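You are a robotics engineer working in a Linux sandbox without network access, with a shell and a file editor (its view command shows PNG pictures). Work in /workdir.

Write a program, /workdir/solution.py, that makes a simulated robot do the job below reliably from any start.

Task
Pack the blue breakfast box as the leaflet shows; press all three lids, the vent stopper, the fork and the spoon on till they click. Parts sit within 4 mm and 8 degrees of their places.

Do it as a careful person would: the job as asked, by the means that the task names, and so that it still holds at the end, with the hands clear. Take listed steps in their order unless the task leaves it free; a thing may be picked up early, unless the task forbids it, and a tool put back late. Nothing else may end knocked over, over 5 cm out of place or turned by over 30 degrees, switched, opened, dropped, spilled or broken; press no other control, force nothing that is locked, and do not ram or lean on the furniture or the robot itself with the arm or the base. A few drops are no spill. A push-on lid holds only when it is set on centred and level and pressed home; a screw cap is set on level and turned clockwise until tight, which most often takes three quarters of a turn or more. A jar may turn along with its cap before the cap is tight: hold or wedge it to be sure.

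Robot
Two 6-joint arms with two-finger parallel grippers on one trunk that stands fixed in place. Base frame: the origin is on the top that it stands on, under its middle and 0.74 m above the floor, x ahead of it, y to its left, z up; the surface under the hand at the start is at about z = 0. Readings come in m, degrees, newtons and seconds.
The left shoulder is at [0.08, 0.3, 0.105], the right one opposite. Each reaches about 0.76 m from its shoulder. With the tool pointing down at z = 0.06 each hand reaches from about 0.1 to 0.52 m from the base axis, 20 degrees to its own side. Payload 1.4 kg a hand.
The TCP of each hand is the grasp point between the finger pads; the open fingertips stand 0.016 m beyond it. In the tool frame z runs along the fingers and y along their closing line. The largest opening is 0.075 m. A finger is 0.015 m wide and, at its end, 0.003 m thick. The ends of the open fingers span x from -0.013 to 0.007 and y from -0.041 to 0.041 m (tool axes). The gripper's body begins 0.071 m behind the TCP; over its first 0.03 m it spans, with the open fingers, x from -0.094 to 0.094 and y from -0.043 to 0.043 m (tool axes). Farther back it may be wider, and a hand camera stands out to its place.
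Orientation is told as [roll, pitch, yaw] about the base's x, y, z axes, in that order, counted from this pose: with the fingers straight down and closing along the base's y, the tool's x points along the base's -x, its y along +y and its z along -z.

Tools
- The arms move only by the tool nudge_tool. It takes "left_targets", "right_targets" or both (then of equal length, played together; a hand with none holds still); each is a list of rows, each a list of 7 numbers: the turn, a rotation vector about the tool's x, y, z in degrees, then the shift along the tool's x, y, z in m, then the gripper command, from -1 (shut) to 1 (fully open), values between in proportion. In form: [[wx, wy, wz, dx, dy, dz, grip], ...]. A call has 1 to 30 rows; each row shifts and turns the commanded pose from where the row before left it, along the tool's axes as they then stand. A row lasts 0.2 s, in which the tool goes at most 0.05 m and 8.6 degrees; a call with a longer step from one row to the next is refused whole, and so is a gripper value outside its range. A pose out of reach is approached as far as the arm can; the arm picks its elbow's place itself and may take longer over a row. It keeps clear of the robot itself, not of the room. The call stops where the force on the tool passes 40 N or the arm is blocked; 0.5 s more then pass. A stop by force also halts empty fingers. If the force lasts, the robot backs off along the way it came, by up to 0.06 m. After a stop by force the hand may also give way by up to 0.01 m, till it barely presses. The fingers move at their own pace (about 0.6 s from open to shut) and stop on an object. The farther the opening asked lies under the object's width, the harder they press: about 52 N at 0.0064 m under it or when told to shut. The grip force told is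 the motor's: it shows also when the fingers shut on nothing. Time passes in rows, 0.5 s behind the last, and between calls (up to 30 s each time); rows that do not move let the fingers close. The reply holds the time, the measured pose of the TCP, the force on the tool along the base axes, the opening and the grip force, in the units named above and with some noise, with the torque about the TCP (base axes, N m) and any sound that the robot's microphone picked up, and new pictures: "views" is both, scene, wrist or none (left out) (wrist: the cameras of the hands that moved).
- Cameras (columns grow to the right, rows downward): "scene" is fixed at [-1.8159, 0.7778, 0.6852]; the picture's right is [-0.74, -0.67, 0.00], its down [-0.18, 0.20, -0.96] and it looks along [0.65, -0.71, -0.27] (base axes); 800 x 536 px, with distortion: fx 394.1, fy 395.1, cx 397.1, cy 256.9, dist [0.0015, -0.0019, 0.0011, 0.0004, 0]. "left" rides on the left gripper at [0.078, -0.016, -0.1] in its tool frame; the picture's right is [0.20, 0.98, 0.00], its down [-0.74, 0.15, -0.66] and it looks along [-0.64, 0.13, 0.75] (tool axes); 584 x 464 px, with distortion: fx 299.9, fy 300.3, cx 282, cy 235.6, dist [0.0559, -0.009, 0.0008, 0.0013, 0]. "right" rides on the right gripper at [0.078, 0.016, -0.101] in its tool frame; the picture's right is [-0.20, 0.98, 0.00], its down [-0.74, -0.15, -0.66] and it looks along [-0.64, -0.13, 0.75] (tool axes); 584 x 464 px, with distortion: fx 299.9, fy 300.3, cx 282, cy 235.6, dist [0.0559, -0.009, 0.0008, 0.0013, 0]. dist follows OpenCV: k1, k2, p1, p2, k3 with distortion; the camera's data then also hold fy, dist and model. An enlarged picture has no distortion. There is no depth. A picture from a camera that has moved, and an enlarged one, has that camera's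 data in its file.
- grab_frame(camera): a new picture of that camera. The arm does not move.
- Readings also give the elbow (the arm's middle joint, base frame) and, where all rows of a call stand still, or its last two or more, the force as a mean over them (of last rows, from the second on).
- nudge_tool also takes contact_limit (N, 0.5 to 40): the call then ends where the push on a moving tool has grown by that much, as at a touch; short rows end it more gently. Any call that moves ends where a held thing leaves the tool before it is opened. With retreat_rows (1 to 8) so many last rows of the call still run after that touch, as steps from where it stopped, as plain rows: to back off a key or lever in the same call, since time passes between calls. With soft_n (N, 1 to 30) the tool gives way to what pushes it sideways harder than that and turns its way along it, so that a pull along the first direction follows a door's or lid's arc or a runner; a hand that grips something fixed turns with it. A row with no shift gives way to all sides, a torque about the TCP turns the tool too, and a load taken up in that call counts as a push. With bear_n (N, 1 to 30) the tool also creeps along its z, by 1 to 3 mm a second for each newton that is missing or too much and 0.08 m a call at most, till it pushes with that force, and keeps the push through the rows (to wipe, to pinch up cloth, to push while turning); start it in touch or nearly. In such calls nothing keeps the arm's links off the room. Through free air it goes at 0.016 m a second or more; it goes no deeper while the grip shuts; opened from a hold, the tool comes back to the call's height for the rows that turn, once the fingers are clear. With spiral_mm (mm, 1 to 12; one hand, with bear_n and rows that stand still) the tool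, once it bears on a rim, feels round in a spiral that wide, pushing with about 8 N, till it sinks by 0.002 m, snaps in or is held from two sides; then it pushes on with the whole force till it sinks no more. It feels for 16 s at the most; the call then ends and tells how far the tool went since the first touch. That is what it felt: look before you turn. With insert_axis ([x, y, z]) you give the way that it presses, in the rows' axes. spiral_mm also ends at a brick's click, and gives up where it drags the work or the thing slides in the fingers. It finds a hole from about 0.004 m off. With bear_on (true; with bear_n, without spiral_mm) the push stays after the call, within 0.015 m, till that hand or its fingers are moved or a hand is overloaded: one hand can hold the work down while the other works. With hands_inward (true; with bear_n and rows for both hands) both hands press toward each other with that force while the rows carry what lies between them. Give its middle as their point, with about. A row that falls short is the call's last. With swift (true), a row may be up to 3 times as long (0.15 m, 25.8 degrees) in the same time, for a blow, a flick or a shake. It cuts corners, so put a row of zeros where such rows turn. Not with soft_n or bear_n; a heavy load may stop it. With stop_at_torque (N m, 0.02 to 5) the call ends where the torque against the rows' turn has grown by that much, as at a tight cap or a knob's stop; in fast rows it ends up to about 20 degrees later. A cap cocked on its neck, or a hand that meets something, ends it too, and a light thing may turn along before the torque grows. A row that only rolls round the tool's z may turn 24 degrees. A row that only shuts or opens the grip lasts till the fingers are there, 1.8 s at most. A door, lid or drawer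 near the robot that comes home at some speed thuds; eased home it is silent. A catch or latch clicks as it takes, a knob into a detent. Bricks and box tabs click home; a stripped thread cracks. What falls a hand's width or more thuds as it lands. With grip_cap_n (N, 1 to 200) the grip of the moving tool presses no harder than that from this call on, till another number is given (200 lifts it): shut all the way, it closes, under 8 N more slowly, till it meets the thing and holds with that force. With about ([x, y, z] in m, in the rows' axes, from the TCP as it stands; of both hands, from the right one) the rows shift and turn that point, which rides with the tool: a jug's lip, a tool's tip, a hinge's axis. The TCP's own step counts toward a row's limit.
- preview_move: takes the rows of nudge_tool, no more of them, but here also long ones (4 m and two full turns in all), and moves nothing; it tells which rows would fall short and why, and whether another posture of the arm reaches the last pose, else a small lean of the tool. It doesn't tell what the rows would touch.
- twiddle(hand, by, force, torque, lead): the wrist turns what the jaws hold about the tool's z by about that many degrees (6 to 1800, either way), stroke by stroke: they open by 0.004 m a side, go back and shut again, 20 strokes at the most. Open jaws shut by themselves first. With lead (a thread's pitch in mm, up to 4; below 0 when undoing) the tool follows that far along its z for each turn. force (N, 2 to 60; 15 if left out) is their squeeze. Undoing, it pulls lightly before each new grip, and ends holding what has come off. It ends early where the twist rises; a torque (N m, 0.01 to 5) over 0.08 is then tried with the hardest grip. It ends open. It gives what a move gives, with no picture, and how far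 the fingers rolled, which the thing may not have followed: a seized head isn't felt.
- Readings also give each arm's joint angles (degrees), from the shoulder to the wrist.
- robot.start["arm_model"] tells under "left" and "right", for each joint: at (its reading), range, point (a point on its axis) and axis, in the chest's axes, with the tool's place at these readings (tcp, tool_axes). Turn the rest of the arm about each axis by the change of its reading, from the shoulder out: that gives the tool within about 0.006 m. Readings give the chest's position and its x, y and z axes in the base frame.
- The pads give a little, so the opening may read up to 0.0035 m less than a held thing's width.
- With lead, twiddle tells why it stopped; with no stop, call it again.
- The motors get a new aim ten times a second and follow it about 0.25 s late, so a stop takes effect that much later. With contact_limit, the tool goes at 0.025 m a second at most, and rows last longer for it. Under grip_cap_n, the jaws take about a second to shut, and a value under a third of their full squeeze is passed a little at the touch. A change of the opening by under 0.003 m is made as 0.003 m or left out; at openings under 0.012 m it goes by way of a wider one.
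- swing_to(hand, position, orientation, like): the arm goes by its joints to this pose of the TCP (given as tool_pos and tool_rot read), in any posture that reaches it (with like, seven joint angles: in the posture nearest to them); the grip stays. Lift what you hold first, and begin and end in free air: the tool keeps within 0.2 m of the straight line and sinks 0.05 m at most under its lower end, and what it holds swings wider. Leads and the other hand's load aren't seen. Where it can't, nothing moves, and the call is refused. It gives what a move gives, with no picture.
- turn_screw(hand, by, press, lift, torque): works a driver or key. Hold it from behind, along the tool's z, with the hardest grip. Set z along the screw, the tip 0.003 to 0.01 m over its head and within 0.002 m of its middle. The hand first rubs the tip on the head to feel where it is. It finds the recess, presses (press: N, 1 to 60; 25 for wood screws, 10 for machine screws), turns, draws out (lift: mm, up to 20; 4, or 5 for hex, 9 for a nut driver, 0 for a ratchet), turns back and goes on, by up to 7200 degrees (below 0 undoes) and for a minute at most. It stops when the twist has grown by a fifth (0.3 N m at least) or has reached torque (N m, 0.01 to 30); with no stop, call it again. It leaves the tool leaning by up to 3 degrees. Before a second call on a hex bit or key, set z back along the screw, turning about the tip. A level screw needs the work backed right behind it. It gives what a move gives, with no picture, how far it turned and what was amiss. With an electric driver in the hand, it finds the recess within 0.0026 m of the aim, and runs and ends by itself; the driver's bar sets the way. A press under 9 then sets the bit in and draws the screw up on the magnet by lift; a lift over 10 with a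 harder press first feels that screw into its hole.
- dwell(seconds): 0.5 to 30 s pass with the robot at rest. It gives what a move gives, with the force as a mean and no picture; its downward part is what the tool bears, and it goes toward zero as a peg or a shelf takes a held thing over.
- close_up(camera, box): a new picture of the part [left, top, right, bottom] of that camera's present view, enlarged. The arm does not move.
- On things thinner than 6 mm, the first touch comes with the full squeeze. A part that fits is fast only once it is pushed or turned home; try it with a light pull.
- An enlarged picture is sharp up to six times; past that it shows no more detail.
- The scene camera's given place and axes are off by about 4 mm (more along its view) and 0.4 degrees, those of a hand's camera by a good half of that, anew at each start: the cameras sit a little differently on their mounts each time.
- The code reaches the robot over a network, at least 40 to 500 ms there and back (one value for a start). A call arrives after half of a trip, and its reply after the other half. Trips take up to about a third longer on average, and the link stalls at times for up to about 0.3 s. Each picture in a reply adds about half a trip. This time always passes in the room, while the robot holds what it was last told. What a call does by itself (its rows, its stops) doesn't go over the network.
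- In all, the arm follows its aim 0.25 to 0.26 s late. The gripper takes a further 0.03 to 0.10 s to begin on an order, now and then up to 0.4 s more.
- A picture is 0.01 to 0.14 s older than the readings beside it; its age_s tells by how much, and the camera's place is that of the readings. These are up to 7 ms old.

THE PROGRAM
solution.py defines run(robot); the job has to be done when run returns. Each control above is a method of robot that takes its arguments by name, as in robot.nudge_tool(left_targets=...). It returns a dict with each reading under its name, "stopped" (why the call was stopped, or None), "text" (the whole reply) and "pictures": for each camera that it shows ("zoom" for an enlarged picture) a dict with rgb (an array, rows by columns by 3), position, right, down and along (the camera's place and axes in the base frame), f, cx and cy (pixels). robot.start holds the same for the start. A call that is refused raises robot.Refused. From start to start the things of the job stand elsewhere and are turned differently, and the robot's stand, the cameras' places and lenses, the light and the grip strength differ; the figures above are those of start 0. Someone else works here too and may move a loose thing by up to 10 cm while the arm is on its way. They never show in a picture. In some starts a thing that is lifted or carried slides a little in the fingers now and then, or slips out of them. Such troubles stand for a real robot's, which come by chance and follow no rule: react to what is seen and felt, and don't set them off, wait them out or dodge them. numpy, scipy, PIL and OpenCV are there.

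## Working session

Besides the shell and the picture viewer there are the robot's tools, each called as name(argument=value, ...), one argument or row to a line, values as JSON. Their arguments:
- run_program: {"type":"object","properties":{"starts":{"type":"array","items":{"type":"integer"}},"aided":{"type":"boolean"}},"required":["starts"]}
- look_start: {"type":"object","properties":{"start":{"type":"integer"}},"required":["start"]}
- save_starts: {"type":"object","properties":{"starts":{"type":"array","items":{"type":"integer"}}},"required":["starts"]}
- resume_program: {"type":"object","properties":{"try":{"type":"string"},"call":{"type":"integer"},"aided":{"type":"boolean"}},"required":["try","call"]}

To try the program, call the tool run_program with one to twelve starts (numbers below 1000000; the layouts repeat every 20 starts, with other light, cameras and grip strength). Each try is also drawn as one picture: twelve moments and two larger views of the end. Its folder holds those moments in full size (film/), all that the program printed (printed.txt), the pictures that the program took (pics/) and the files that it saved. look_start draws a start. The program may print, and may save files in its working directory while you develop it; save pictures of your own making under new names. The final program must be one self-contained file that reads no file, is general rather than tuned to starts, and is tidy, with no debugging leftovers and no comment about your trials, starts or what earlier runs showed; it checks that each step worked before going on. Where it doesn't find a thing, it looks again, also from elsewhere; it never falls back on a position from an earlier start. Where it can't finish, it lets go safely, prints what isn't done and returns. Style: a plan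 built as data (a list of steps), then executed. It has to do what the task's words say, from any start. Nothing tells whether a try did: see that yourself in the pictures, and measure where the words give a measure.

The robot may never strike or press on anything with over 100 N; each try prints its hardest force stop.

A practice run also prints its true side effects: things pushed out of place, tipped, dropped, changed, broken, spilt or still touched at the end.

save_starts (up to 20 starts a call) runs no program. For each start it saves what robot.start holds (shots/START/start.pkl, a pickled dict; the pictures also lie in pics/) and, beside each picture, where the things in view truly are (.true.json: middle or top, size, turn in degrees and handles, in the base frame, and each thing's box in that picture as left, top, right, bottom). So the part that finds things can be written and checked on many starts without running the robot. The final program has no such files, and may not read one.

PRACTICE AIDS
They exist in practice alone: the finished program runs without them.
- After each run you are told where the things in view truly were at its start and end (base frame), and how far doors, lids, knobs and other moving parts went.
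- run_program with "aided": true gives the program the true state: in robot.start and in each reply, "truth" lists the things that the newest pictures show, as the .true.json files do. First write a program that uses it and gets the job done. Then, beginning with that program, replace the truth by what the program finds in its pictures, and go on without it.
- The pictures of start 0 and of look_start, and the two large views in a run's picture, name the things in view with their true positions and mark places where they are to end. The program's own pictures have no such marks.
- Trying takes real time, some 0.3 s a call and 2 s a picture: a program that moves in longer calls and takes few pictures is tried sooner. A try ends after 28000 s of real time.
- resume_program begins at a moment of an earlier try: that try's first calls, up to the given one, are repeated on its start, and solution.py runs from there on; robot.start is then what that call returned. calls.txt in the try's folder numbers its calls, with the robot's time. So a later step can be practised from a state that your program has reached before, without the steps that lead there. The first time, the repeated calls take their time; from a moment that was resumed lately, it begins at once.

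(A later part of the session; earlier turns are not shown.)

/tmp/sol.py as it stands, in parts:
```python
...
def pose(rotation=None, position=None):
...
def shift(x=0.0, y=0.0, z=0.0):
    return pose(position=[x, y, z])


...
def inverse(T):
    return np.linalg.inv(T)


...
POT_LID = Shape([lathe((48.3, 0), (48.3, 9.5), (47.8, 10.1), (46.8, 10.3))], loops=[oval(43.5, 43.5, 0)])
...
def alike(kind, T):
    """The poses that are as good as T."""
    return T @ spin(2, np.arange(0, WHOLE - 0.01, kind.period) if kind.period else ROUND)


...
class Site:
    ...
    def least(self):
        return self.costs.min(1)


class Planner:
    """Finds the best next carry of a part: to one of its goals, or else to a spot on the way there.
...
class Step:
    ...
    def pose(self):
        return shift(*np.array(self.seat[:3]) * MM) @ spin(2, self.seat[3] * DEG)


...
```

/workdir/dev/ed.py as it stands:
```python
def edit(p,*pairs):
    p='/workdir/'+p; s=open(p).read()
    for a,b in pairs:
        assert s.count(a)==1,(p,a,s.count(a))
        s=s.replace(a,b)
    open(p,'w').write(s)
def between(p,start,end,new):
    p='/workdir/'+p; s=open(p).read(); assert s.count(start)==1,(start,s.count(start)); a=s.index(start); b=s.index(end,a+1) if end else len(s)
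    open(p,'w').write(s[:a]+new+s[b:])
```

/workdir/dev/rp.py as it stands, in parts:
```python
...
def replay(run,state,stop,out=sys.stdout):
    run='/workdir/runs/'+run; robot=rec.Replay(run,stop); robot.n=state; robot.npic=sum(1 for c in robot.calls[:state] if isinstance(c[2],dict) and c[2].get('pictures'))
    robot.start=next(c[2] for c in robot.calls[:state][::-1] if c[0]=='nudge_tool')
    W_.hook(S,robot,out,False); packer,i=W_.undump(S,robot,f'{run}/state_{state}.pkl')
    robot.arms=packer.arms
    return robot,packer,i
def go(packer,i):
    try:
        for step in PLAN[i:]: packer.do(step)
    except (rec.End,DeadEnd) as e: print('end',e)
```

```bash
cd /workdir; cat src/h_arm.py; sed -n 60,183p src/d_parts.py
```

```text
# -------------------------------------------------------------------- moving

OPEN, SLACK = 0.075, 0.8
FINGER_SKIN = FINGERS[0].skin(3 * MM)
BODY_SKIN = np.vstack([PALM.skin(15 * MM), BRACKET.skin(15 * MM)])
LINK_SKIN = LINK.skin(30 * MM)
TIPS = shift(z=16 * MM)
CLASPS = [(0, 3.2), (2, 3.2), (-2, 3.2), (2, 2), (-2, 1.5), (3, 1), (-3, 0)]
CARRY = np.radians([-18, 100, 84])
MIRROR = {'left': np.ones(6), 'right': np.array([-1, 1, 1, 1, -1, -1])}


def gaps(points, shapes, limit, table=True):
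    """For each set of points, its least distance from the table and the shapes, up to a limit."""
    least = np.minimum(points[..., 2] + (not table), limit)
    low, high = points.min((0, 1)) - limit, points.max((0, 1)) + limit
    for shape, T in shapes:
        corners = apply(T, shape.corners)
        if (corners.min(0) < high).all() and (corners.max(0) > low).all():
            local = apply(inverse(T), points)
            near = ((local > shape.low - limit) & (local < shape.high + limit)).all(-1)
            least[near] = np.minimum(least[near], shape.distance(local[near]))
    return least.min(1)


class Arm:
    """One arm. Poses are true poses of the tool, as the calibrated model gives them."""

    def __init__(self, robot, hand):
        self.robot, self.hand = robot, hand
        self.model = Model(robot.start, hand)
        self.reply = robot.start
        self.aim, self.opening = read_pose(robot.start, hand), OPEN
        self.held, self.in_hand, self.gripped, self.snapped = None, None, 0.0, False
        picture = robot.start['pictures'][hand]
        self.size, self.f = np.array(picture['rgb'].shape[1::-1]), picture['f']

    def reading(self, name):
        return self.reply[f'{self.hand}_{name}']

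    @property
    def q(self):
        return self.model.chain.solve(read_pose(self.reply, self.hand))

    @property
    def tool(self):
        return self.model.tool(self.q)

    @cached_property
    def stances(self):
        """Many postures with the hand over the table, and the camera's pose in each."""
        low, high = np.radians([(-100, -60, 45, 120, -70, -110), (70, 50, 150, 200, 70, 110)])
        q = np.random.default_rng(0).uniform(low, high, (300000, 6)) * MIRROR[self.hand]
        q[:, 3] -= q[:, 1] + q[:, 2]
        wrists = self.model.chain.frames(q)[3][:, :3, 3] - self.model.chain.base
        q = q[(self.margin(q) > 4 * DEG) & (wrists[:, 0] * np.cos(q[:, 0]) + wrists[:, 1] * np.sin(q[:, 0]) > 0.08)]
        tools = self.model.tool(q)
        high = tools[:, 2, 3] > 0.09
        return q[high], tools[high] @ self.model.mount

    def links(self, q):
        """The poses of the pieces that make up the arm from the shoulder to the wrist."""
        shoulder, elbow, end = (self.model.foot @ T for T in self.model.chain.frames(q)[:3])
        return [shoulder @ shift(z=0.15), elbow, elbow @ shift(z=0.14), end @ shift(z=-0.02)]

    def shapes(self, q=None):
        """The shapes of the arm and its load, now or in the posture q."""
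        q = self.q if q is None else q
        tool = self.model.tool(q)
        load = [(self.held.kind.shape, tool @ self.in_hand)] if self.held else []
        return hand_shapes(tool, self.reading('width')) + [(BRACKET, tool)] + [(LINK, T) for T in self.links(q)] + load

    def skin(self, q, opening, load=()):
        """Points on the arm, and on its load, for each posture."""
        tool, finger = self.model.tool(q), FINGER_SKIN + np.multiply.outer(opening, [[0, 0.5, 0]])
        hand = [apply(tool, points) for points in (finger, finger * [1, -1, 1], BODY_SKIN, *load)]
        return np.concatenate(hand + [apply(T, LINK_SKIN) for T in self.links(q)], axis=1)

    def margin(self, q):
        """How far the joints are from their limits, and the elbow from straight."""
        low, high = self.model.chain.limits.T
        straight = q[..., 2] - self.model.chain.crank - 20 * DEG
        return np.nan_to_num(np.minimum(np.minimum(q - low, high - q).min(-1), straight), nan=-1)

    def mind_load(self, slipped):
        """Keeps track of the load. After a slip, or if they are slack, the fingers get time to shut."""
        for wait in (slipped, False):
            if wait or self.reading('gripper_force') < SLACK:
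                self.reply = self.robot.nudge_tool(**{self.hand + '_targets': [[0] * 6 + [-1]] * 12})
        self.held.pose = self.tool @ self.in_hand
        if self.reading('width') < 0.3 * self.gripped:
            self.held.lost, self.held = True, None
            self.rise(HOVER)
            raise Setback('the hand is empty')

    def row(self, step):
        return [*np.degrees(step[:3]).tolist(), *step[3:].tolist(), 2 * min(self.opening / OPEN, 1) - 1]

    def send(self, path, touching=False, **options):
        """Leads the tool through read poses; gives why it was stopped, if it was.

        In free air the steps count from where the tool is, which makes up for its sag;
        in touch they count from where it was last aimed.
        """
        rows, last = [], self.aim if touching else read_pose(self.reply, self.hand)
        for T in path:
            whole = twist(inverse(last) @ T)
            count = int(max(norm(whole[:3]) / (8 * DEG), norm(whole[3:]) / 0.045)) + 1
            for i in range(count):
                rows.append(self.row(twist(inverse(untwist(whole * i / count)) @ untwist(whole * (i + 1) / count))))
            last = T
        for i in range(0, len(rows), 30):
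            self.reply = self.robot.nudge_tool(**{self.hand + '_targets': rows[i:i + 30]}, **options)
            self.snapped |= any(word in str(self.reply.get('heard')) for word in ('snap', 'click'))
            stopped = self.reply['stopped']
            self.aim = read_pose(self.reply, self.hand) if stopped else last
            slipped = 'left the tool' in str(stopped)
            if self.held:
                self.mind_load(slipped)
            if slipped:
                return self.send(path[np.abs(path - self.aim).sum((1, 2)).argmin():], touching=touching, **options)
            if stopped:
                return stopped

    def follow(self, joints, **options):
        if (self.margin(joints) < -15 * DEG).any():
            raise Setback('a pose is out of reach')
        return self.send(self.model.chain.forward(joints), **options)

    def grip(self, opening, **options):
        self.opening = opening
        return self.send([self.aim], touching=True, **options)

    def clasp(self, kind, T, width):
        """Shuts the fingers on a part, with the tool at T; tells whether they have stopped on something as wide as it.

        On a soft part they are told to stay wide enough not to dent it. It holds only once it has given way;
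        met flat, it stops the fingers too soon, so they try again aslant.
        """
        wide = self.opening
        for roll, give in CLASPS if kind.soft else CLASPS[:1]:
            if roll:
                self.grip(wide)
                self.plumb(T @ TIPS @ spin(0, roll * DEG) @ inverse(TIPS), contact_limit=15)
            for _ in range(2):
                self.grip(kind.least * MM)
            less = width - self.reading('width')
            if less > give * MM:
                break
        most = min((14 if kind.soft else 6) * MM, 0.7 * width)
        return self.reading('gripper_force') > SLACK and -4 * MM < less < most

    def reach_to(self, point):
        return norm(self.model.chain.base - point)

    def height_over(self, T):
        return self.tool[2, 3] - T[2, 3]

    def plumb(self, T, step=5 * MM, way=UP, **options):
        """Moves the tool onto the line that leads up from T this way, and then along it to T."""
        height = self.height_over(T)
        heights = np.linspace(height, 0, int(abs(height) / step) + 2)[1:]
        return self.follow(self.model.joints(np.array([shift(*z * way) @ T for z in heights])), **options)

    def above(self, T, height):
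        """The pose T lifted by this height, or as far as the joints let it."""
        poses = np.array([shift(z=z) @ T for z in np.arange(height, -5 * MM, -5 * MM).clip(0)])
        return poses[np.argmax(np.r_[self.margin(self.model.joints(poses[:-1])) > 0, True])]

    def rise(self, height, step=12 * MM):
        self.plumb(self.above(self.tool, max(height, 1 * MM)), step)

    def lower(self, T, *pauses, way=UP):
        """Lowers the tool gently onto T, setting it in line at each pause; gives how far above T it ends.

        Friction can stop the arm too, so a stop counts only if a short push gets no further.
        """
        for pause in [p for p in pauses if p < self.height_over(T) - 1 * MM] + [0]:
            goal = shift(*pause * way) @ T
            while self.plumb(goal, way=way, contact_limit=15) and self.height_over(goal) > 2 * MM:
                before = self.height_over(goal)
                self.plumb(shift(*max(before - 6 * MM, 0) * way) @ goal, way=way)
                if before - self.height_over(goal) < 2.5 * MM or self.height_over(goal) < 2 * MM:
                    break
            if self.height_over(goal) > 3 * MM:
                self.ease()
                break
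        return self.height_over(T)

    def press(self):
        """Pushes the load straight down, harder and harder, until it snaps in."""
        q, chain = self.q, self.model.chain
        wind_up = chain.wind_up(q, self.in_hand[:3, 3])
        for force in range(10, 71, 5):
            if self.snapped or self.send([chain.forward(q + force * wind_up)] * 2, touching=True):
                break
            note('press', force, twist(inverse(chain.forward(q)) @ chain.forward(self.q)))
            if self.reading('ft_force')[2] > 36:
                break
        self.ease()

    def ease(self):
        """Takes the push off."""
        self.send([read_pose(self.reply, self.hand)] * 2, touching=True)

    def roomiest(self, T, width, shapes):
        """The opening at which the fingers, with the tool at T, are farthest from both a part and the shapes."""
        plays = np.arange(1.5, 7, 0.5) * MM
        fingers = np.array([FINGER_SKIN + [0, width / 2 + play, 0] for play in plays])
        room = gaps(apply(T, np.concatenate([fingers, fingers * [1, -1, 1]], axis=1)), shapes, 8 * MM, table=False)
        return max(width + 2 * plays[np.minimum(np.minimum.accumulate(room), plays).argmax()], 12.5 * MM)

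    def berth(self, tools):
        """How far the palm is from the nearer shoulder, and from the pole."""
        palm = (inverse(self.model.foot) @ tools)[..., :3, :] @ [-0.023, 0, -0.068, 1]
        aside = norm(np.abs(palm[..., :2]) - np.abs(self.model.chain.base[:2]))
        return np.hypot(aside, (palm[..., 2] - 0.075).clip(0)), norm(palm[..., :2])

    def cramped(self, tools):
        """Whether the robot, which keeps a wide berth of itself, might balk at any of the tool poses."""
        return np.min(self.berth(tools)) < 0.2

    def balks(self, joints):
        """The postures of a way that the robot would stop short of, numbered from its end."""
        poses = self.model.chain.forward(np.vstack([self.q, joints]))
        rows = [self.row(twist(step))[:6] + [1] for step in inverse(poses[:-1]) @ poses[1:]]
        try:
            preview = self.robot.preview_move(**{self.hand + '_targets': rows})
        except self.robot.Refused:
            return set()
        short = re.search(r'short: row ([\d, ]+)', preview['text'])
        note('allows', self.hand, poses[-1, :3, 3] * 1000, short and short.string[:150])
        return {len(rows) - int(row) for row in short[1].split(',')} if short else set()

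    def tightness(self, T):
        """A cost if the robot only just lets the tool come down on T, and inf if it doesn't."""
        around = [shift(x * MM, y * MM) @ T for x, y in ((5, 0), (0, 5), (-5, 0), (0, -5))]
        descent = [self.above(T, HOVER), self.above(T, HOVER / 2), shift(z=-4 * MM) @ T]
        joints = self.model.joints(np.array(descent + around))
        balks = self.balks(np.vstack([np.linspace(self.q, self.lifted(joints[0], 0.5), 6)[1:], joints]))
        return np.inf if balks & {4, 5, 6} else 4 * bool(balks & {0, 1, 2, 3})

    def lifted(self, q, share):
        """The posture q with the hand drawn up and in."""
        return np.r_[q[0], q[1:4] + share * (CARRY - q[1:4]), q[4:]]

    def outside(self, q, way):
        """The posture q, with the hand moved this way if it is cramped there."""
        tool = self.model.tool(q)
        moved = self.model.joints(shift(*way) @ tool)
        return moved if any(way) and self.cramped(tool) and self.margin(moved) > 0 else q

    def route(self, goal, shapes):
        """A way through joint space that keeps clear of the shapes and the robot, lifted as far as that takes."""
        load = [apply(self.in_hand, self.held.kind.shape.skin(10 * MM))] if self.held else []
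        start, pace, routes = self.q, 0.05 if self.held else 0.09, []
        opening = max(self.opening, self.reading('width'))
        for way, lift in product([(0, 0, 0), (0.12, 0, 0.02), (0.06, 0, 0.12)], (0, 0.1, 0.2, 0.35, 0.6, 1)):
            first, last = self.outside(start, way), self.outside(goal, way)
            corners = [start, first, self.lifted(first, lift), self.lifted(last, lift), last, goal]
            path = np.vstack([np.linspace(a, b, int(np.abs(b - a).max() / pace) + 2)[1:]
                              for a, b in zip(corners, corners[1:]) if (a != b).any()])
            if any(np.array_equal(path, tried) for _, tried in routes):
                continue
            room = gaps(self.skin(np.vstack([start, path]), opening, load), shapes, 30 * MM)
            steps = np.arange(len(room))
            wanted = np.minimum(np.minimum(room[0] + 4 * MM * steps, room[-1] + 4 * MM * steps[::-1]), 28 * MM)
            spare = (room - wanted).min() + 3 * MM
            if self.cramped(self.model.tool(path)) and self.balks(path[::-(len(path) // 30 + 1)][::-1]) - {0}:
                spare = min(spare, 0) - 25 * MM
            routes.append((spare, path))
            if spare > 0:
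                break
        return max(routes, key=lambda route: route[0])[1]

    def look(self, points=None):
        """A picture, enlarged to the points if there are any."""
        low, high = np.zeros(2), self.size
        if points is not None:
            local = apply(inverse(self.tool @ self.model.mount), points)
            pixels = local[:, :2] / local[:, 2:].clip(1e-3) * self.f + self.size / 2
            half = self.size * np.clip((np.ptp(pixels, axis=0) / self.size).max() / 2 + 0.06, 0.15, 0.5)
            middle = np.clip((pixels.min(0) + pixels.max(0)) / 2, half, self.size - half)
            low, high = middle - half, middle + half
        picture = self.robot.close_up(camera=self.hand, box=np.r_[low, high].astype(int).tolist())['pictures']['zoom']
        return View(self.model, self.q, self.reading('width'), picture)
                       oval(8.8, 8.8, 11.1, 74, steps=12)])
STOPPER = Shape([lathe((18.4, 5), (18.4, 15), (17.2, 16.4), (14.4, 17)), lathe((8, 0), (8, 5), steps=12)], spacing=1.5)
STEM = bar((-68.5, 20), (-6, 6), (0, 9), 0.8)
FORK = Shape([STEM, prism(np.vstack(mirrored([(19, 5, 0), (35.5, 12.2, 0), (68.5, 11, 0)])), 2.5, 6.5)],
             smooth=True, spacing=2.5, keep=lambda a, b: min(a[0], b[0]) < 60)
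SPOON = Shape([STEM, np.vstack([oval(48.5, 30, 8.5, 44), oval(48.5, 30, 7, 44), oval(29, 18, 2, 44)])],
              smooth=True, spacing=2.5)
BOARD = Shape([slab(300, 300, 15, 0, 10)], spacing=8, smooth=True)
LEAFLET = Shape([np.vstack([block((-96.5, 96.5), (-210, 210), [0]), block((44, 50), (-210, 210), [265])])], spacing=10)
HOLDER = Shape([block((-9, 9), (-5, 5), (0, 16))])
RAIL = Shape([block((-3, 3), (-32, 32), (-8, 0))])
POLE = Shape([lathe((120, 0), (120, 90), steps=12), lathe((90, 0), (90, 600), steps=12)], spacing=20)
FOOT = Shape([block((-45, 45), (-105, 105), (0, 22)), block((-45, 45), (-45, 45), (0, 120))], spacing=10)


UPRIGHT, LEANING, ON_SIDE, OVER = (0, 0, 0), (0, 44, 0), (0, 90, 0), (180, 0, 0)


@dataclass(eq=False)
class Kind:
    """What things of one kind have in common; lengths in mm and angles in degrees.

    period: the turn after which it is the same, in rad (0 if round).
    floor, level: the usual height of its underside, and the height over that at which it is looked for.
    grips: for each way that it can lie: the fingertips' place, their closing line's turn from y, and the width there.
    squeeze: the grip's most force in N.
    least: the width down to which it may be squeezed, if it is soft.
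    lean: how far it may lean.
    reach: how far from a first guess its edges are looked for.
    marks: pairs of points that differ in lightness unless it is half a turn off.
    stands: the fixtures that it rests in at first.
    rolls: how far the closing line may slope.
    wedges: how far a finger that comes down along the box's wall may push it aside.
    sure: the match below which it is looked at more closely.
    sway: how far it may swing in the fingers when it slides.
    """
    shape: Shape
    period: float
    floor: float
    level: float
    grips: dict = field(default_factory=lambda: {UPRIGHT: []})
    squeeze: float = 200
    least: float = 0
    lean: float = 0.3
    reach: float = 12
    marks: tuple = ()
    stands: tuple = ()
    rolls: tuple = (0,)
    wedges: tuple = ()
    sure: float = 0.5
    sway: float = 10

    @cached_property
    def rests(self):
        """Its poses on a floor, upright first."""
        rests = [turn(np.radians(side)) @ shift(z=-self.shape.middle[2]) for side in self.grips]
        return [shift(z=-apply(T, self.shape.corners)[:, 2].min()) @ T for T in rests]

    @property
    def stable(self):
        """Whether it stands on its own."""
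        return np.ptp(self.shape.corners, axis=0)[:2].min() > 10 * MM

    @property
    def soft(self):
        return self.least > 0

    @property
    def portable(self):
        return bool(self.grips[UPRIGHT])

    def period_at(self, rest):
        """The turn about the vertical after which it is the same, when it lies in this way."""
        return self.period if abs(rest[2, 2]) > 0.9 else WHOLE

    def tilts(self, T):
        """How far a pose is tilted from each of the rests."""
        ups = np.array([rest[2, :3] for rest in self.rests])
        return np.arccos((ups @ T[2, :3]).clip(-1, 1)) if self.period else np.abs(np.arccos(ups[:, 2]) - lean_of(T))

    def rest_of(self, T):
        """The number of the rest that is nearest to a pose."""
        return int(self.tilts(T).argmin())


def round_grips(width, upright, lying, over, along=0):
    """Grips across a round thing, from the height of the fingertips for each way that it lies."""
    return {UPRIGHT: [((0, 0, upright), 0, width)], ON_SIDE: [((along, 0, lying), 0, width)],
            OVER: [((0, 0, over), 0, width)]}


def streak(start, end, aside):
    """Points along a line, each paired with one beside it."""
    line = np.linspace(start, end, 8)
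    return np.stack([line, line + aside], axis=1) * MM


HALF, WHOLE = np.pi, 2 * np.pi
SLOTS = [streak((91, 0, 25), (91, 0, 50), (0, aside, 0)) for aside in (14, -14)] + [
    streak((20, y, 25), (20, y, 50), (aside, 0, 0)) for y in (-57, 57) for aside in (14, -14)]
RIBS = [streak((3.5, y, 45), (5, y, 45), (0, 4 * y, 0)) for y in (-3.5, 3.5)] + [
    streak((5.7, y, 10), (5.7, y, 40), (0, 3, 0)) for y in range(-9, 9, 3)]
PRINTS = [streak((30, 43, 11), (58, 43, 11), (0, -21, 0)), streak((72, 0, 11), (76, 0, 11), (0, 12, 0))]
POT_GRIPS = round_grips(41, 23, 16, 20) | {ON_SIDE: [((0, 0, 16), 0, 41), ((0, 0, 1.5), 90, 36)]}
CUTLERY_GRIPS = {UPRIGHT: [((-20, 0, z), 0, 12) for z in (0, 3)]}
RAILS = [(RAIL, shift(x * MM)) for x in (-55, 15)]
KINDS = {
    'leaflet': Kind(LEAFLET, HALF, 0, 0, reach=25),
    'board': Kind(BOARD, HALF / 2, 0, 10),
    'box': Kind(BOX, WHOLE, 0, 40, marks=SLOTS),
    'long divider': Kind(LONG_DIVIDER, WHOLE, 10, 45, {UPRIGHT: [((0, y, 31), 90, 3) for y in (-22, 22)]}, reach=3,
                         marks=RIBS, stands=[(HOLDER, shift(y=y * MM)) for y in (-35, 35)], sure=1),
    'short divider': Kind(SHORT_DIVIDER, HALF, 10, 45, {UPRIGHT: [((0, y, 31), 90, 3) for y in (0, -10, 10)]}, reach=3,
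                          stands=[(HOLDER, shift(y=y * MM)) for y in (-21, 21)], sure=1),
    'pot': Kind(POT, 0, 5, 20, POT_GRIPS, 10, lean=8, sure=0.85),
    'pot lid': Kind(POT_LID, 0, 5, 7, round_grips(48, 3.5, 19, 3.5), lean=8, sure=0.8),
    'sandwich': Kind(SANDWICH, HALF, 5, 25, {UPRIGHT: [((x, 0, 21), 0, 43) for x in (0, -10, 10, -25, 25)]}, 2, 37,
                     lean=8, rolls=(0, -8, 8, -16, 16), wedges=(-3.5, 3.5)),
    'box lid': Kind(BOX_LID, WHOLE, 8, 10, {UPRIGHT: [((0, 0, 15), 0, 12)]}, lean=4, marks=PRINTS),
    'stopper': Kind(STOPPER, 0, 2, 12, round_grips(18, 8, 4.5, 8.5, 2.5) | {LEANING: [((1.7, 0, 6.5), 0, 18)]},
                    lean=8, reach=8, sure=1, sway=0.5),
    'fork': Kind(FORK, WHOLE, 18, 5, CUTLERY_GRIPS, lean=1, stands=RAILS),
    'spoon': Kind(SPOON, WHOLE, 18, 5, CUTLERY_GRIPS, lean=1, stands=RAILS),
}
```

View /workdir/runs/157_start556/film.png

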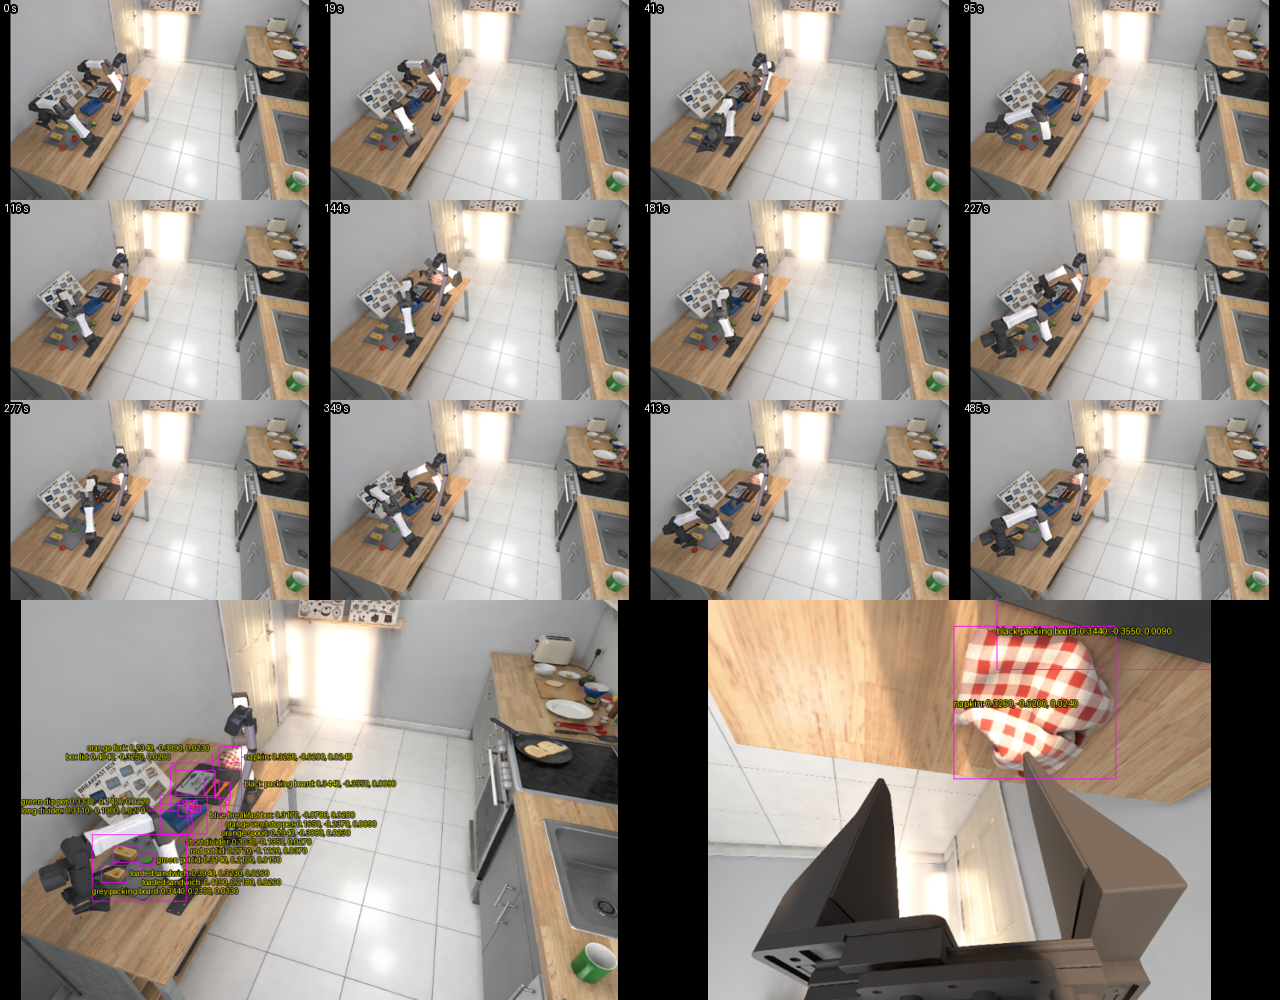

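```bash
cd /workdir; ls runs/157_start556/state*; cat dev/rp.py; sed -n 1,60p src/d_parts.py; grep -n "def hand_shapes" -A22 src/*.py | head -60; grep -n "FINGERS\b *=" -B6 -A10 src/*.py | head -50
```

```text
runs/157_start556/state_111.pkl
runs/157_start556/state_141.pkl
runs/157_start556/state_182.pkl
runs/157_start556/state_34.pkl
runs/157_start556/state_71.pkl
"""Replays a run from one of its saved states."""
from base import *
import wrap as W_
def replay(run,state,stop,out=sys.stdout):
    run='/workdir/runs/'+run; robot=rec.Replay(run,stop); robot.n=state; robot.npic=sum(1 for c in robot.calls[:state] if isinstance(c[2],dict) and c[2].get('pictures'))
    robot.start=next(c[2] for c in robot.calls[:state][::-1] if c[0]=='nudge_tool')
    W_.hook(S,robot,out,False); packer,i=W_.undump(S,robot,f'{run}/state_{state}.pkl')
    robot.arms=packer.arms
    return robot,packer,i
def go(packer,i):
    try:
        for step in PLAN[i:]: packer.do(step)
    except (rec.End,DeadEnd) as e: print('end',e)


def slab(length, width, radius, low, high, steps=4):
    return prism(ring(length, width, radius, 0, steps=steps), low, high)


def plate(length):
    """A divider's plate, with its chamfered corners."""
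    side = ((length / 2 - 2, 0), (length / 2, 2), (length / 2, 43.6), (length / 2 - 2, 45.6))
    return np.array([(x, sign * y, z) for x in (-1.5, 1.5) for sign in (1, -1) for y, z in side])


@cache
def sandwich(width):
    return Shape([np.vstack([slab(96.8, width, 5, 1.5, 29.5, 2), slab(93.8, width - 3, 4, 0, 31, 2)])], smooth=True)


def mirrored(*solids):
    """The solids and their mirror images in y."""
    return [np.array(solid, float) * [1, side, 1] for solid in solids for side in (1, -1)]


def cuts(*levels):
    """A finger's solids from its (z, back, thickness) levels."""
    faces = [block((back, 7), (0, thickness), [z]) for z, back, thickness in levels]
    return [np.vstack(pair) for pair in zip(faces, faces[1:])]


FINGER = cuts((16, -6, 3), (-15, -33, 8.5), (-38, -54, 20), (-44, -76, 24), (-60, -98, 36), (-85, -98, 45))
FINGERS = [Shape([solid * [1, side, 1] for solid in FINGER]) for side in (1, -1)]
PALM = Shape([block((-92, 10), (-60, 60), (-100, -65))], spacing=8)
BRACKET = Shape([block((-75, 98), (-43, 43), (-125, -85)), block((-80, -5), (-38, 38), (-205, -125))], spacing=10)
LINK = Shape([lathe((80, 0), (80, 130), steps=8)], spacing=50)
TIP = np.vstack([block((-5.6, 5.55), (37.5, 40.25), [14.75]), block((-27.6, 5.8), (37.6, 44.5), [-10.25])])
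FINGERTIPS = Shape(mirrored(TIP), spacing=1.0, keep=lambda a, b: max(a[2], b[2]) > 0)


def hand_shapes(tool, opening):
    return [(FINGERS[0], tool @ shift(y=opening / 2)), (FINGERS[1], tool @ shift(y=-opening / 2)), (PALM, tool)]


BOX_CORNER = np.array([(88, 59.2), (90, 61.6), (95.6, 56), (93.2, 54)])
BOX = Shape([block((-93, 93), (-59, 59), (0, 4)), block((93.2, 95.6), (-56, 56), (0, 56)),
             block((-95.6, -93.2), (-56, 56), (0, 56)), block((89.5, 94), (-5.5, 5.5), (0, 52)),
             *mirrored(block((-90, 90), (59.2, 61.6), (0, 56)), block((14.5, 25.5), (55.5, 60), (0, 52)),
                       prism(BOX_CORNER, 0, 56), prism(BOX_CORNER * [-1, 1], 0, 56))],
            outline=[slab(191.2, 123.2, 8, 14, 56)], mouth=ring(186.4, 118.4, 5.6, 56), spacing=4,
            keep=lambda a, b: max(a[2], b[2]) > 50)
LONG_DIVIDER = Shape([plate(116), *mirrored(block((0, 5.5), (2, 5), (0, 45)))], outline=[plate(116)])
SHORT_DIVIDER = Shape([plate(70)])
POT = Shape([lathe((38.2, 0), (42.1, 2), (42.3, 35.8))], loops=[oval(38, 38, 35.8)])
POT_LID = Shape([lathe((48.3, 0), (48.3, 9.5), (47.8, 10.1), (46.8, 10.3))], loops=[oval(43.5, 43.5, 0)])
SANDWICH = sandwich(43.3)
FORK_PRINT = np.array([(-68.5, -3.3), (19, -3.3), (35.2, -12.2), (42, -12.2),
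                       (42, 12.2), (35.2, 12.2), (19, 3.3), (-68.5, 3.3)])
LID_PLATE = slab(199.1, 131.3, 8.5, 0, 11.1)
BOX_LID = Shape([LID_PLATE, bar((-30, 30), (-6, 6), (10, 31), 1),
                 *mirrored(*(block((x - 3, x + 3), (33.7, 52.3), (11, 22)) for x in (-57, 12)))], outline=[LID_PLATE],
                loops=[oval(48.8, 29.6, 11.1, 43.9, 43), np.c_[FORK_PRINT - [0, 43], [11.1] * 8],
                       oval(8.8, 8.8, 11.1, 74, steps=12)])
src/d_parts.py:38:def hand_shapes(tool, opening):
src/d_parts.py-39-    return [(FINGERS[0], tool @ shift(y=opening / 2)), (FINGERS[1], tool @ shift(y=-opening / 2)), (PALM, tool)]
src/d_parts.py-40-
src/d_parts.py-41-
src/d_parts.py-42-BOX_CORNER = np.array([(88, 59.2), (90, 61.6), (95.6, 56), (93.2, 54)])
src/d_parts.py-43-BOX = Shape([block((-93, 93), (-59, 59), (0, 4)), block((93.2, 95.6), (-56, 56), (0, 56)),
src/d_parts.py-44-             block((-95.6, -93.2), (-56, 56), (0, 56)), block((89.5, 94), (-5.5, 5.5), (0, 52)),
src/d_parts.py-45-             *mirrored(block((-90, 90), (59.2, 61.6), (0, 56)), block((14.5, 25.5), (55.5, 60), (0, 52)),
src/d_parts.py-46-                       prism(BOX_CORNER, 0, 56), prism(BOX_CORNER * [-1, 1], 0, 56))],
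src/d_parts.py-47-            outline=[slab(191.2, 123.2, 8, 14, 56)], mouth=ring(186.4, 118.4, 5.6, 56), spacing=4,
src/d_parts.py-48-            keep=lambda a, b: max(a[2], b[2]) > 50)
src/d_parts.py-49-LONG_DIVIDER = Shape([plate(116), *mirrored(block((0, 5.5), (2, 5), (0, 45)))], outline=[plate(116)])
src/d_parts.py-50-SHORT_DIVIDER = Shape([plate(70)])
src/d_parts.py-51-POT = Shape([lathe((38.2, 0), (42.1, 2), (42.3, 35.8))], loops=[oval(38, 38, 35.8)])
src/d_parts.py-52-POT_LID = Shape([lathe((48.3, 0), (48.3, 9.5), (47.8, 10.1), (46.8, 10.3))], loops=[oval(43.5, 43.5, 0)])
src/d_parts.py-53-SANDWICH = sandwich(43.3)
src/d_parts.py-54-FORK_PRINT = np.array([(-68.5, -3.3), (19, -3.3), (35.2, -12.2), (42, -12.2),
src/d_parts.py-55-                       (42, 12.2), (35.2, 12.2), (19, 3.3), (-68.5, 3.3)])
src/d_parts.py-56-LID_PLATE = slab(199.1, 131.3, 8.5, 0, 11.1)
src/d_parts.py-57-BOX_LID = Shape([LID_PLATE, bar((-30, 30), (-6, 6), (10, 31), 1),
src/d_parts.py-58-                 *mirrored(*(block((x - 3, x + 3), (33.7, 52.3), (11, 22)) for x in (-57, 12)))], outline=[LID_PLATE],
src/d_parts.py-59-                loops=[oval(48.8, 29.6, 11.1, 43.9, 43), np.c_[FORK_PRINT - [0, 43], [11.1] * 8],
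src/d_parts.py-60-                       oval(8.8, 8.8, 11.1, 74, steps=12)])
src/d_parts.py-24-    """A finger's solids from its (z, back, thickness) levels."""
src/d_parts.py-25-    faces = [block((back, 7), (0, thickness), [z]) for z, back, thickness in levels]
src/d_parts.py-26-    return [np.vstack(pair) for pair in zip(faces, faces[1:])]
src/d_parts.py-27-
src/d_parts.py-28-
src/d_parts.py-29-FINGER = cuts((16, -6, 3), (-15, -33, 8.5), (-38, -54, 20), (-44, -76, 24), (-60, -98, 36), (-85, -98, 45))
src/d_parts.py:30:FINGERS = [Shape([solid * [1, side, 1] for solid in FINGER]) for side in (1, -1)]
src/d_parts.py-31-PALM = Shape([block((-92, 10), (-60, 60), (-100, -65))], spacing=8)
src/d_parts.py-32-BRACKET = Shape([block((-75, 98), (-43, 43), (-125, -85)), block((-80, -5), (-38, 38), (-205, -125))], spacing=10)
src/d_parts.py-33-LINK = Shape([lathe((80, 0), (80, 130), steps=8)], spacing=50)
src/d_parts.py-34-TIP = np.vstack([block((-5.6, 5.55), (37.5, 40.25), [14.75]), block((-27.6, 5.8), (37.6, 44.5), [-10.25])])
src/d_parts.py-35-FINGERTIPS = Shape(mirrored(TIP), spacing=1.0, keep=lambda a, b: max(a[2], b[2]) > 0)
src/d_parts.py-36-
src/d_parts.py-37-
src/d_parts.py-38-def hand_shapes(tool, opening):
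src/d_parts.py-39-    return [(FINGERS[0], tool @ shift(y=opening / 2)), (FINGERS[1], tool @ shift(y=-opening / 2)), (PALM, tool)]
src/d_parts.py-40-
```

```bash
cd /workdir; sed -n 1,135p src/g_world.py; cat > dev/t556.py <<'EOF'
from rp import *
import io
robot,packer,i=replay('157_start556',182,238,io.StringIO())
orig=packer.adjust
def adjust(thing,seat,failed):
    import pickle
    w=packer.world; B=inverse(w['box'].pose)
    print('lid',(B@thing.pose)[:3,3]*1000,'pot',(B@thing.parent.pose)[:3,3]*1000,'seat',(B@seat)[:3,3]*1000)
    for name in ('as is','pot gone'):
        if name=='pot gone': keep=thing.parent.pose; thing.parent.pose=shift(z=-1)@keep
        p=Planner(w,packer.arms,thing,alike(thing.kind,seat),HOVER)
        print(name,'start',p.start.least.min(1),'goal',p.goal.least.min(1),'both',(p.start.least+p.goal.least).min(1))
    raise rec.End()
packer.adjust=adjust
go(packer,i)
EOF
time ./py t556.py
```

```text
# ------------------------------------------------------------- finding things

CELL = 3 * MM
CORNER, CELLS = np.array([-0.09, -0.75]), (270, 500)
FLOORS, PERCHES = np.array([0, 10]) * MM, np.array([36, 52, 66]) * MM
CLUTTER = 50 * MM


@dataclass(eq=False)
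class Thing:
    """A thing on the table. It is lost if it has to be looked for, and doubtful if it needs a closer look."""
    name: str
    kind: Kind
    colour: str
    pose: np.ndarray = None
    parent: 'Thing' = None
    seat: np.ndarray = None
    lost: bool = False
    doubtful: bool = True
    taken: bool = False

    @property
    def root(self):
        return self.parent.root if self.parent else self

    @property
    def base(self):
        """The large thing that this is, or that it sits in."""
        return self if self.kind.shape.radius > 0.1 else self.parent.base

    @property
    def middle(self):
        return apply(self.pose, self.kind.shape.middle)[0]

    @property
    def stands(self):
        """The fixtures that it rests in, until it is first taken."""
        return [(shape, self.pose @ T) for shape, T in self.kind.stands if not self.taken]

    def join(self, parent, seat):
        """Makes it a part of the parent; its seat is kept in the frame of the large thing that this sits in."""
        self.parent, self.seat = parent, seat if parent is parent.base else parent.seat @ seat


def plan_map(views, colour, z, screens=()):
    """How well the views agree that the colour is at height z, for each cell of the table."""
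    total, weights = np.zeros((2, *CELLS[::-1]), np.float32)
    rows, columns = np.ogrid[:CELLS[1], :CELLS[0]]
    for view in views:
        to_rays = inverse(view.camera)[:3] @ [[CELL, 0, CORNER[0]], [0, CELL, CORNER[1]], [0, 0, z], [0, 0, 1]]
        to_pixels = np.array([[view.f, 0, view.centre[0]], [0, view.f, view.centre[1]], [0, 0, 1]]) @ to_rays
        free = np.ones(view.size[::-1], np.float32)
        for shape, T in view.hand() + list(screens):
            for solid in shape.solids:
                cv2.fillConvexPoly(free, cv2.convexHull(view.pixels(apply(T, solid)).astype(np.int32)), 0)
        like, free = (cv2.warpPerspective(image, to_pixels, CELLS, flags=cv2.INTER_LINEAR | cv2.WARP_INVERSE_MAP)
                      for image in (cv2.blur(view.mask(colour), (3, 3)), cv2.erode(free, np.ones((7, 7)))))
        depth = to_rays[2, 0] * columns + to_rays[2, 1] * rows + to_rays[2, 2]
        away = np.hypot(columns * CELL + CORNER[0] - view.eye[0], rows * CELL + CORNER[1] - view.eye[1])
        weight = free * (depth > 0.02) / (1 + (away / 0.3) ** 4)
        total += like * weight
        weights += weight
    return total / (weights + 0.05)


def footprint(shape, T, corner=CORNER, size=CELLS):
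    """The cells that a shape covers."""
    image = np.zeros(size[::-1], np.float32)
    for solid in [shape.corners] if shape is BOX else shape.solids:
        outline = np.round((apply(T, solid)[:, :2] - corner) / CELL * 16).astype(np.int32)
        cv2.fillConvexPoly(image, cv2.convexHull(outline), 1, shift=4)
    return image


def cells(points):
    """The rows and columns of the cells under the points."""
    index = ((points[..., :2] - CORNER) / CELL).astype(int).clip(0, np.array(CELLS) - 1)
    return index[..., 1], index[..., 0]


def headroom(relief, points):
    """For each set of points, its least height over the relief."""
    return (points[..., 2] - relief[cells(points)]).min(-1)


def seeds(votes, shape, period, count):
    """The poses at which the shape's footprint fits the votes best."""
    size = int(shape.radius / CELL) + 7
    yaws = np.linspace(-period / 2, period / 2, int(period * shape.radius / (8 * MM)) + 1, endpoint=False)
    best, best_yaw = np.zeros((2, *votes.shape), np.float32)
    for yaw in yaws:
        inside = footprint(shape, spin(2, yaw), -size * CELL, (2 * size + 1,) * 2)
        around = cv2.dilate(inside, np.ones((9, 9))) - cv2.dilate(inside, np.ones((3, 3)))
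        pattern = inside / inside.sum() - 0.7 * around / around.sum()
        score = cv2.filter2D(votes, -1, pattern, borderType=cv2.BORDER_CONSTANT)
        best_yaw[score > best] = yaw
        best = np.maximum(best, score)
    found, top = [], best.max()
    while len(found) < count and best.max() > max(0.12, top / 3):
        row, column = np.unravel_index(best.argmax(), best.shape)
        found.append(shift(*CORNER + CELL * np.array([column, row])) @ spin(2, best_yaw[row, column]))
        cv2.circle(best, (int(column), int(row)), max(size // 2, 8), 0, -1)
    return np.reshape(found, (-1, 4, 4))


def nearest(views, point, count=5):
    """The views that show the point from closest by."""
    shown = [v for v in views if v.shows(point[None], [(PALM, v.tool)])[0] and norm(v.eye - point) < 0.55]
    return sorted(shown, key=lambda v: norm(v.eye - point) / v.f)[:count]


def contrast(views, kind, T):
    """How much the pairs of marks differ in lightness; on a thin plate they show from one side only."""
    total, screens = 0, [] if kind.stable else [(kind.shape, T)]
    for view, pairs in product(views, kind.marks):
        points = apply(T, pairs)
        shown = view.shows(points.reshape(-1, 3), view.hand() + screens, -0.5 * MM).reshape(-1, 2).all(1)
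        light = np.log(view.sample(view.rgb, points).sum(2, dtype=float) + 30)
        total += abs(shown @ (light[:, 0] - light[:, 1])) * view.f / norm(view.eye - points[0, 0])
    return total


def merit(guess, demand=0.7):
    """A match counts for less where little of the shape was seen."""
    return guess.match * guess.seen / (guess.seen + demand * guess.shape.radius)


class World:
    """The things on the table and where they are thought to be."""

    def __init__(self, things):
        self.things = {name: Thing(name, KINDS[kind], colour) for name, kind, colour in things}
        self.fixtures = []
lid [ 53.1 -32.4  32.9] pot [ 59.  -31.3   4.5] seat [ 58.  -30.5  32. ]
as is start [inf inf] goal [2.  0.8] both [inf inf]
pot gone start [3.3 2.2] goal [1.5 0.5] both [4.8 2.7]
end 
real	0m17.364s
user	0m16.541s
sys	0m0.579s
```

```bash
cd /workdir; sed -n 135,215p src/g_world.py
```

```text
        self.fixtures = []
        self.table, self.bare, self.clutter = np.zeros((3, *CELLS[::-1]), np.float32)

    def __getitem__(self, name):
        return self.things[name]

    def shapes(self, *without):
        """Everything but the things given, as (shape, pose)."""
        placed = [t for t in self.things.values() if t.pose is not None]
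        fixtures = sum((t.stands for t in placed), self.fixtures)
        return fixtures + [(t.kind.shape, t.pose) for t in placed if t not in without]

    def take(self, thing):
        """Parts a thing from what it rests in."""
        self.fixtures += thing.stands
        thing.taken, thing.parent = True, None

    def family(self, thing):
        """The thing and all that is packed together with it."""
        return [other for other in self.things.values() if other.root is thing.root]

    def move(self, thing, T):
        """Gives a thing a new pose and carries its family along."""
        for other in self.family(thing):
            if other is not thing:
                other.pose = T @ inverse(thing.pose) @ other.pose
        thing.pose = T

    def over_box(self, point, margin=15 * MM):
        box = self['box'].pose
        return box is not None and (np.abs(apply(inverse(box), point)[0]) < BOX.high + [margin, margin, 0.1]).all()

    def perched(self, thing, T):
        """Whether a loose part at the pose T would lie on top of the box, or of what is in it."""
        points = apply(T, thing.kind.shape.corners)
        return not thing.parent and points[:, 2].min() > 25 * MM and self.over_box(points.mean(0))

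    def tint(self, thing, T):
        """The colour to look for at the pose T; the box's light takes the yellow out of toast."""
        return 'warm' if thing.colour == 'toast' and self.over_box(T[:3, 3]) else thing.colour

    def screens(self, *without):
        """The shapes that may hide something."""
        return [(shape, T) for shape, T in self.shapes(*without) if shape not in (BOARD, FOOT, HOLDER, RAIL)]

    def boards(self):
        """The cells that the boards cover."""
        return sum((footprint(*item) for item in self.shapes() if item[0] is BOARD), np.zeros_like(self.table)) > 0

    def survey(self, views):
        """Maps the table and looks for all things, the large ones first."""
        wooden = (plan_map(views, 'wood', 0) > 0.7).astype(np.uint8)
        self.bare = cv2.morphologyEx(wooden, cv2.MORPH_OPEN, np.ones((9, 9)))
        self.table = cv2.fillConvexPoly(np.zeros_like(self.table), cv2.convexHull(cv2.findNonZero(self.bare)), 1)
        self.table = cv2.erode(self.table, np.ones((11, 11)))
        for large, small in ((1, 0.25), (0.25, 0.1), (0.1, 0.04), (0.04, 0)):
            self.search([t for t in self.things.values() if large > t.kind.shape.radius > small], views)
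        for thing in self.things.values():
            thing.lost = thing.pose is None and thing.kind.shape not in (BOARD, LEAFLET)
        unknown = self.table * (1 - self.bare) * (sum(footprint(*item) for item in self.shapes()) == 0)
        self.clutter = cv2.dilate(cv2.morphologyEx(unknown, cv2.MORPH_OPEN, np.ones((15, 15))), np.ones((9, 9)))

    def search(self, things, views, refuted=()):
        """Looks all over the views, except at the refuted points, for the things; gives those that were found."""
        lost = [other for thing in things for other in self.family(thing)]
        tried = {key: [g for g in self.candidates(thing, views, lost)
                       if merit(g, 4) > 0.2 and all(norm(g.middle - point) > 15 * MM for point in refuted)]
                 for key, thing in {(t.kind, t.colour): t for t in things}.items()}
        found = []
        for colour in sorted({t.colour for t in things}):
            rivals = [t for t in things if t.colour == colour]
            choices = [{t: g for t, g in zip(rivals, guesses) if g}
                       for guesses in product(*(tried[t.kind, colour] + [None] for t in rivals))]
            choices = [c for c in choices if not any(a.covers(b.middle) for a, b in permutations(c.values(), 2))]
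            for thing, guess in max(choices, key=lambda c: sum(merit(g, 4) ** 2 for g in c.values())).items():
                self.move(thing, self.way_round(thing, guess.pose, views))
                found.append(thing)
        for thing in found:
            guess = self.measure(thing, views, thing.pose, 3 * MM, self.family(thing))
            guess = guess if thing.parent else self.settle(thing, views, guess)
            self.move(thing, guess.pose)
```

```bash
cd /workdir; cp -r src src_bak_157; ./py - <<'EOF'
from ed import *
edit('src/g_world.py',('''        """Everything but the things given, as (shape, pose)."""
        placed = [t for t in self.things.values() if t.pose is not None]
''','''        """Everything but the things given, as (shape, pose); a pot lid stands for the pot that it is fast on."""
        placed = [t for t in self.things.values() if t.pose is not None]
        without += tuple(t.parent for t in placed if t.kind.shape is POT_LID)
'''))
EOF
grep -n "def shapes" -A8 src/g_world.py; cat dev/base.py | head -20; ./py t556.py; cat dev/squeeze.py
```

```text
141:    def shapes(self, *without):
142-        """Everything but the things given, as (shape, pose); a pot lid stands for the pot that it is fast on."""
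143-        placed = [t for t in self.things.values() if t.pose is not None]
144-        without += tuple(t.parent for t in placed if t.kind.shape is POT_LID)
145-        fixtures = sum((t.stands for t in placed), self.fixtures)
146-        return fixtures + [(t.kind.shape, t.pose) for t in placed if t not in without]
147-
148-    def take(self, thing):
149-        """Parts a thing from what it rests in."""
import os; os.environ['OMP_NUM_THREADS']=os.environ['OPENBLAS_NUM_THREADS']='1'
import sys,pickle,time,glob,json
import numpy as np,cv2
cv2.setNumThreads(1)
import build,rec; S=build.load()
from sol import *
np.set_printoptions(precision=2,suppress=True,linewidth=200)
SURV=(0,1,2,3,4,5,6,8,9,10,13,15); HANDS=('left','right'); U6=np.r_[[DEG]*3,[MM]*3]
def hcat(ims):
    H=max(i.shape[0] for i in ims); return np.hstack([np.pad(i,((0,H-i.shape[0]),(0,4),(0,0))) for i in ims])
def vcat(ims):
    W=max(i.shape[1] for i in ims); return np.vstack([np.pad(i,((0,4),(0,W-i.shape[1]),(0,0))) for i in ims])
def grid(ims,n): return vcat([hcat(ims[i:i+n]) for i in range(0,len(ims),n)])
def save(im,n='a'): cv2.imwrite(f'/workdir/v/{n}.png',im[:,:,::-1])
def survey(s,redo=False):
    run=f'/workdir/runs/008_start{s}'; st,calls=rec.load(run); M={h:Model(st,h) for h in HANDS}
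    V=[View(M[k['camera']],M[k['camera']].chain.solve(read_pose(p[2],k['camera'])),0.075,rec.withrgb(r)['pictures']['zoom']) for p,(n,k,r) in zip(calls,calls[1:]) if n=='close_up']
    if redo or not os.path.exists(run+'/cal.pkl'):
        t=time.time(); cnt=calibrate([V[:8],V[8:]]); print(s,cnt,'%.1fs'%(time.time()-t))
        pickle.dump(([(m.errors,m.wood) for m in M.values()],[v.camera for v in V]),open(run+'/cal.pkl','wb'))
lid [ 53.1 -32.4  32.9] pot [ 59.  -31.3   4.5] seat [ 58.  -30.5  32. ]
as is start [3.3 2.2] goal [1.5 0.5] both [4.8 2.7]
pot gone start [3.3 2.2] goal [1.5 0.5] both [4.8 2.7]
end 
import sys,rec,glob,os,numpy as np,pickle
out=pickle.load(open('/tmp/sq.pkl','rb')) if os.path.exists('/tmp/sq.pkl') else {}
for run in sorted(glob.glob('/workdir/runs/1[5-9][0-9]_*')):
    if run in out or not os.path.exists(run+'/calls.pkl'): continue
    try: st,calls=rec.load(run)
    except Exception as e: continue
    cap={}; seqs=[]; cur={}
    for i,(n,k,r) in enumerate(calls,1):
        if n!='nudge_tool' or not isinstance(r,dict): continue
        h='left' if 'left_targets' in k else 'right'
        if 'grip_cap_n' in k: cap[h]=k['grip_cap_n']
        rows=np.array(k[h+'_targets'])
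        if cap.get(h)==2 and rows[-1,6]<-0.035:
            if h not in cur: cur[h]=[]; seqs.append(cur[h])
            cur[h].append((i,len(rows),r['t'],r[h+'_width']*1000,r[h+'_gripper_force'],r[h+'_ft_force'][2],r['stopped'],r[h+'_tool_pos'][2]*1000))
        else: cur.pop(h,None)
    out[run]=seqs
pickle.dump(out,open('/tmp/sq.pkl','wb'))
for run,seqs in out.items():
    for s in seqs:
        if len(s)<3: continue
        t=[];last=None
        for i,n,tt,w,g,fz,st,z in s:
            if last is None or abs(w-last)>0.5: t.append(f'{i-s[0][0]}:{w:.1f}/{g:.0f}'+('!' if st and 'left the' in st else ''))
            last=w
        print(os.path.basename(run),s[0][0],f'max{max(x[4] for x in s):.0f}',' '.join(t),f'end{len(s)}')
```

```bash
cd /workdir; cat > dev/t556b.py <<'EOF'
from rp import *
import io
robot,packer,i=replay('157_start556',182,238,io.StringIO())
def adjust(thing,seat,failed):
    w=packer.world
    for dy in (-4.5,-2,0,2,4.5):
        row=[]
        for dx in (-12,-10,-8,-6,-4,0,4,6,8,10):
            thing.pose=seat@shift(dx*MM,dy*MM)
            thing.pose=w['box'].pose@shift((58+dx)*MM,(-30.5+dy)*MM,32.5*MM)
            p=Planner(w,packer.arms,thing,alike(thing.kind,seat),HOVER)
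            row.append((p.start.least+p.goal.least).min())
        print(dy,np.array(row).round(1),flush=True)
    raise rec.End()
packer.adjust=adjust
go(packer,i)
EOF
(time ./py t556b.py) 2>&1 | tail -12 &
sed -i 's/rows\[-1,6\]<-0.035/rows[-1,6]<(-0.005 if "\/157_" in run or run.split("\/")[-1][:3]>"157" else -0.035)/' dev/squeeze.py; ./py squeeze.py | grep "^157" | cut -c1-150; grep -h "seated" runs/15[0-7]_start*/log.txt | wc -l; wait
```

```text
157_start538 302 max4 0:39.2/4 end11
157_start538 333 max4 0:39.2/4 end12
157_start546 250 max3 0:39.6/3 end12
157_start546 294 max5 0:41.3/5 end7
157_start546 317 max4 0:39.6/3 end12
157_start547 322 max3 0:38.9/2 end11
157_start547 352 max5 0:39.1/5 end12
157_start548 320 max4 0:38.1/3 end12
157_start548 352 max4 0:41.1/1 1:37.7/4 end11
157_start549 354 max8 0:39.4/8 1:38.6/3 end12
157_start549 389 max6 0:39.4/6 end11
157_start550 308 max10 0:39.8/10 1:37.4/4 end11
157_start550 337 max7 0:38.4/7 1:37.7/3 end12
157_start551 280 max5 0:40.5/1 1:36.5/4! end12
157_start551 313 max5 0:39.2/5 1:38.6/2 end11
157_start552 284 max5 0:41.1/1 1:37.5/4 end12
157_start552 321 max4 0:39.6/4 end11
157_start553 245 max3 0:38.1/2 end11
157_start553 286 max4 0:38.1/4 end12
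157_start554 322 max7 0:40.6/7 1:39.7/3 end12
157_start554 356 max3 0:39.3/3 end7
157_start554 371 max9 0:40.3/9 1:38.2/4 end12
157_start555 297 max3 0:38.8/3 end11
157_start555 330 max2 0:39.5/2 end4
157_start555 346 max3 0:38.8/3 end11
597
-4.5 [inf inf inf 2.7 2.7 2.7 2.9 inf inf inf]
-2 [inf inf inf 2.7 2.7 2.7 2.9 inf inf inf]
0 [inf 5.7 5.4 3.4 2.7 2.7 4.3 5.4 inf inf]
2 [inf inf inf 3.9 2.7 2.7 4.5 inf inf inf]
4.5 [inf inf inf 3.9 2.7 2.7 4.3 inf inf inf]
end 

real	1m36.591s
user	1m35.791s
sys	0m0.537s
```

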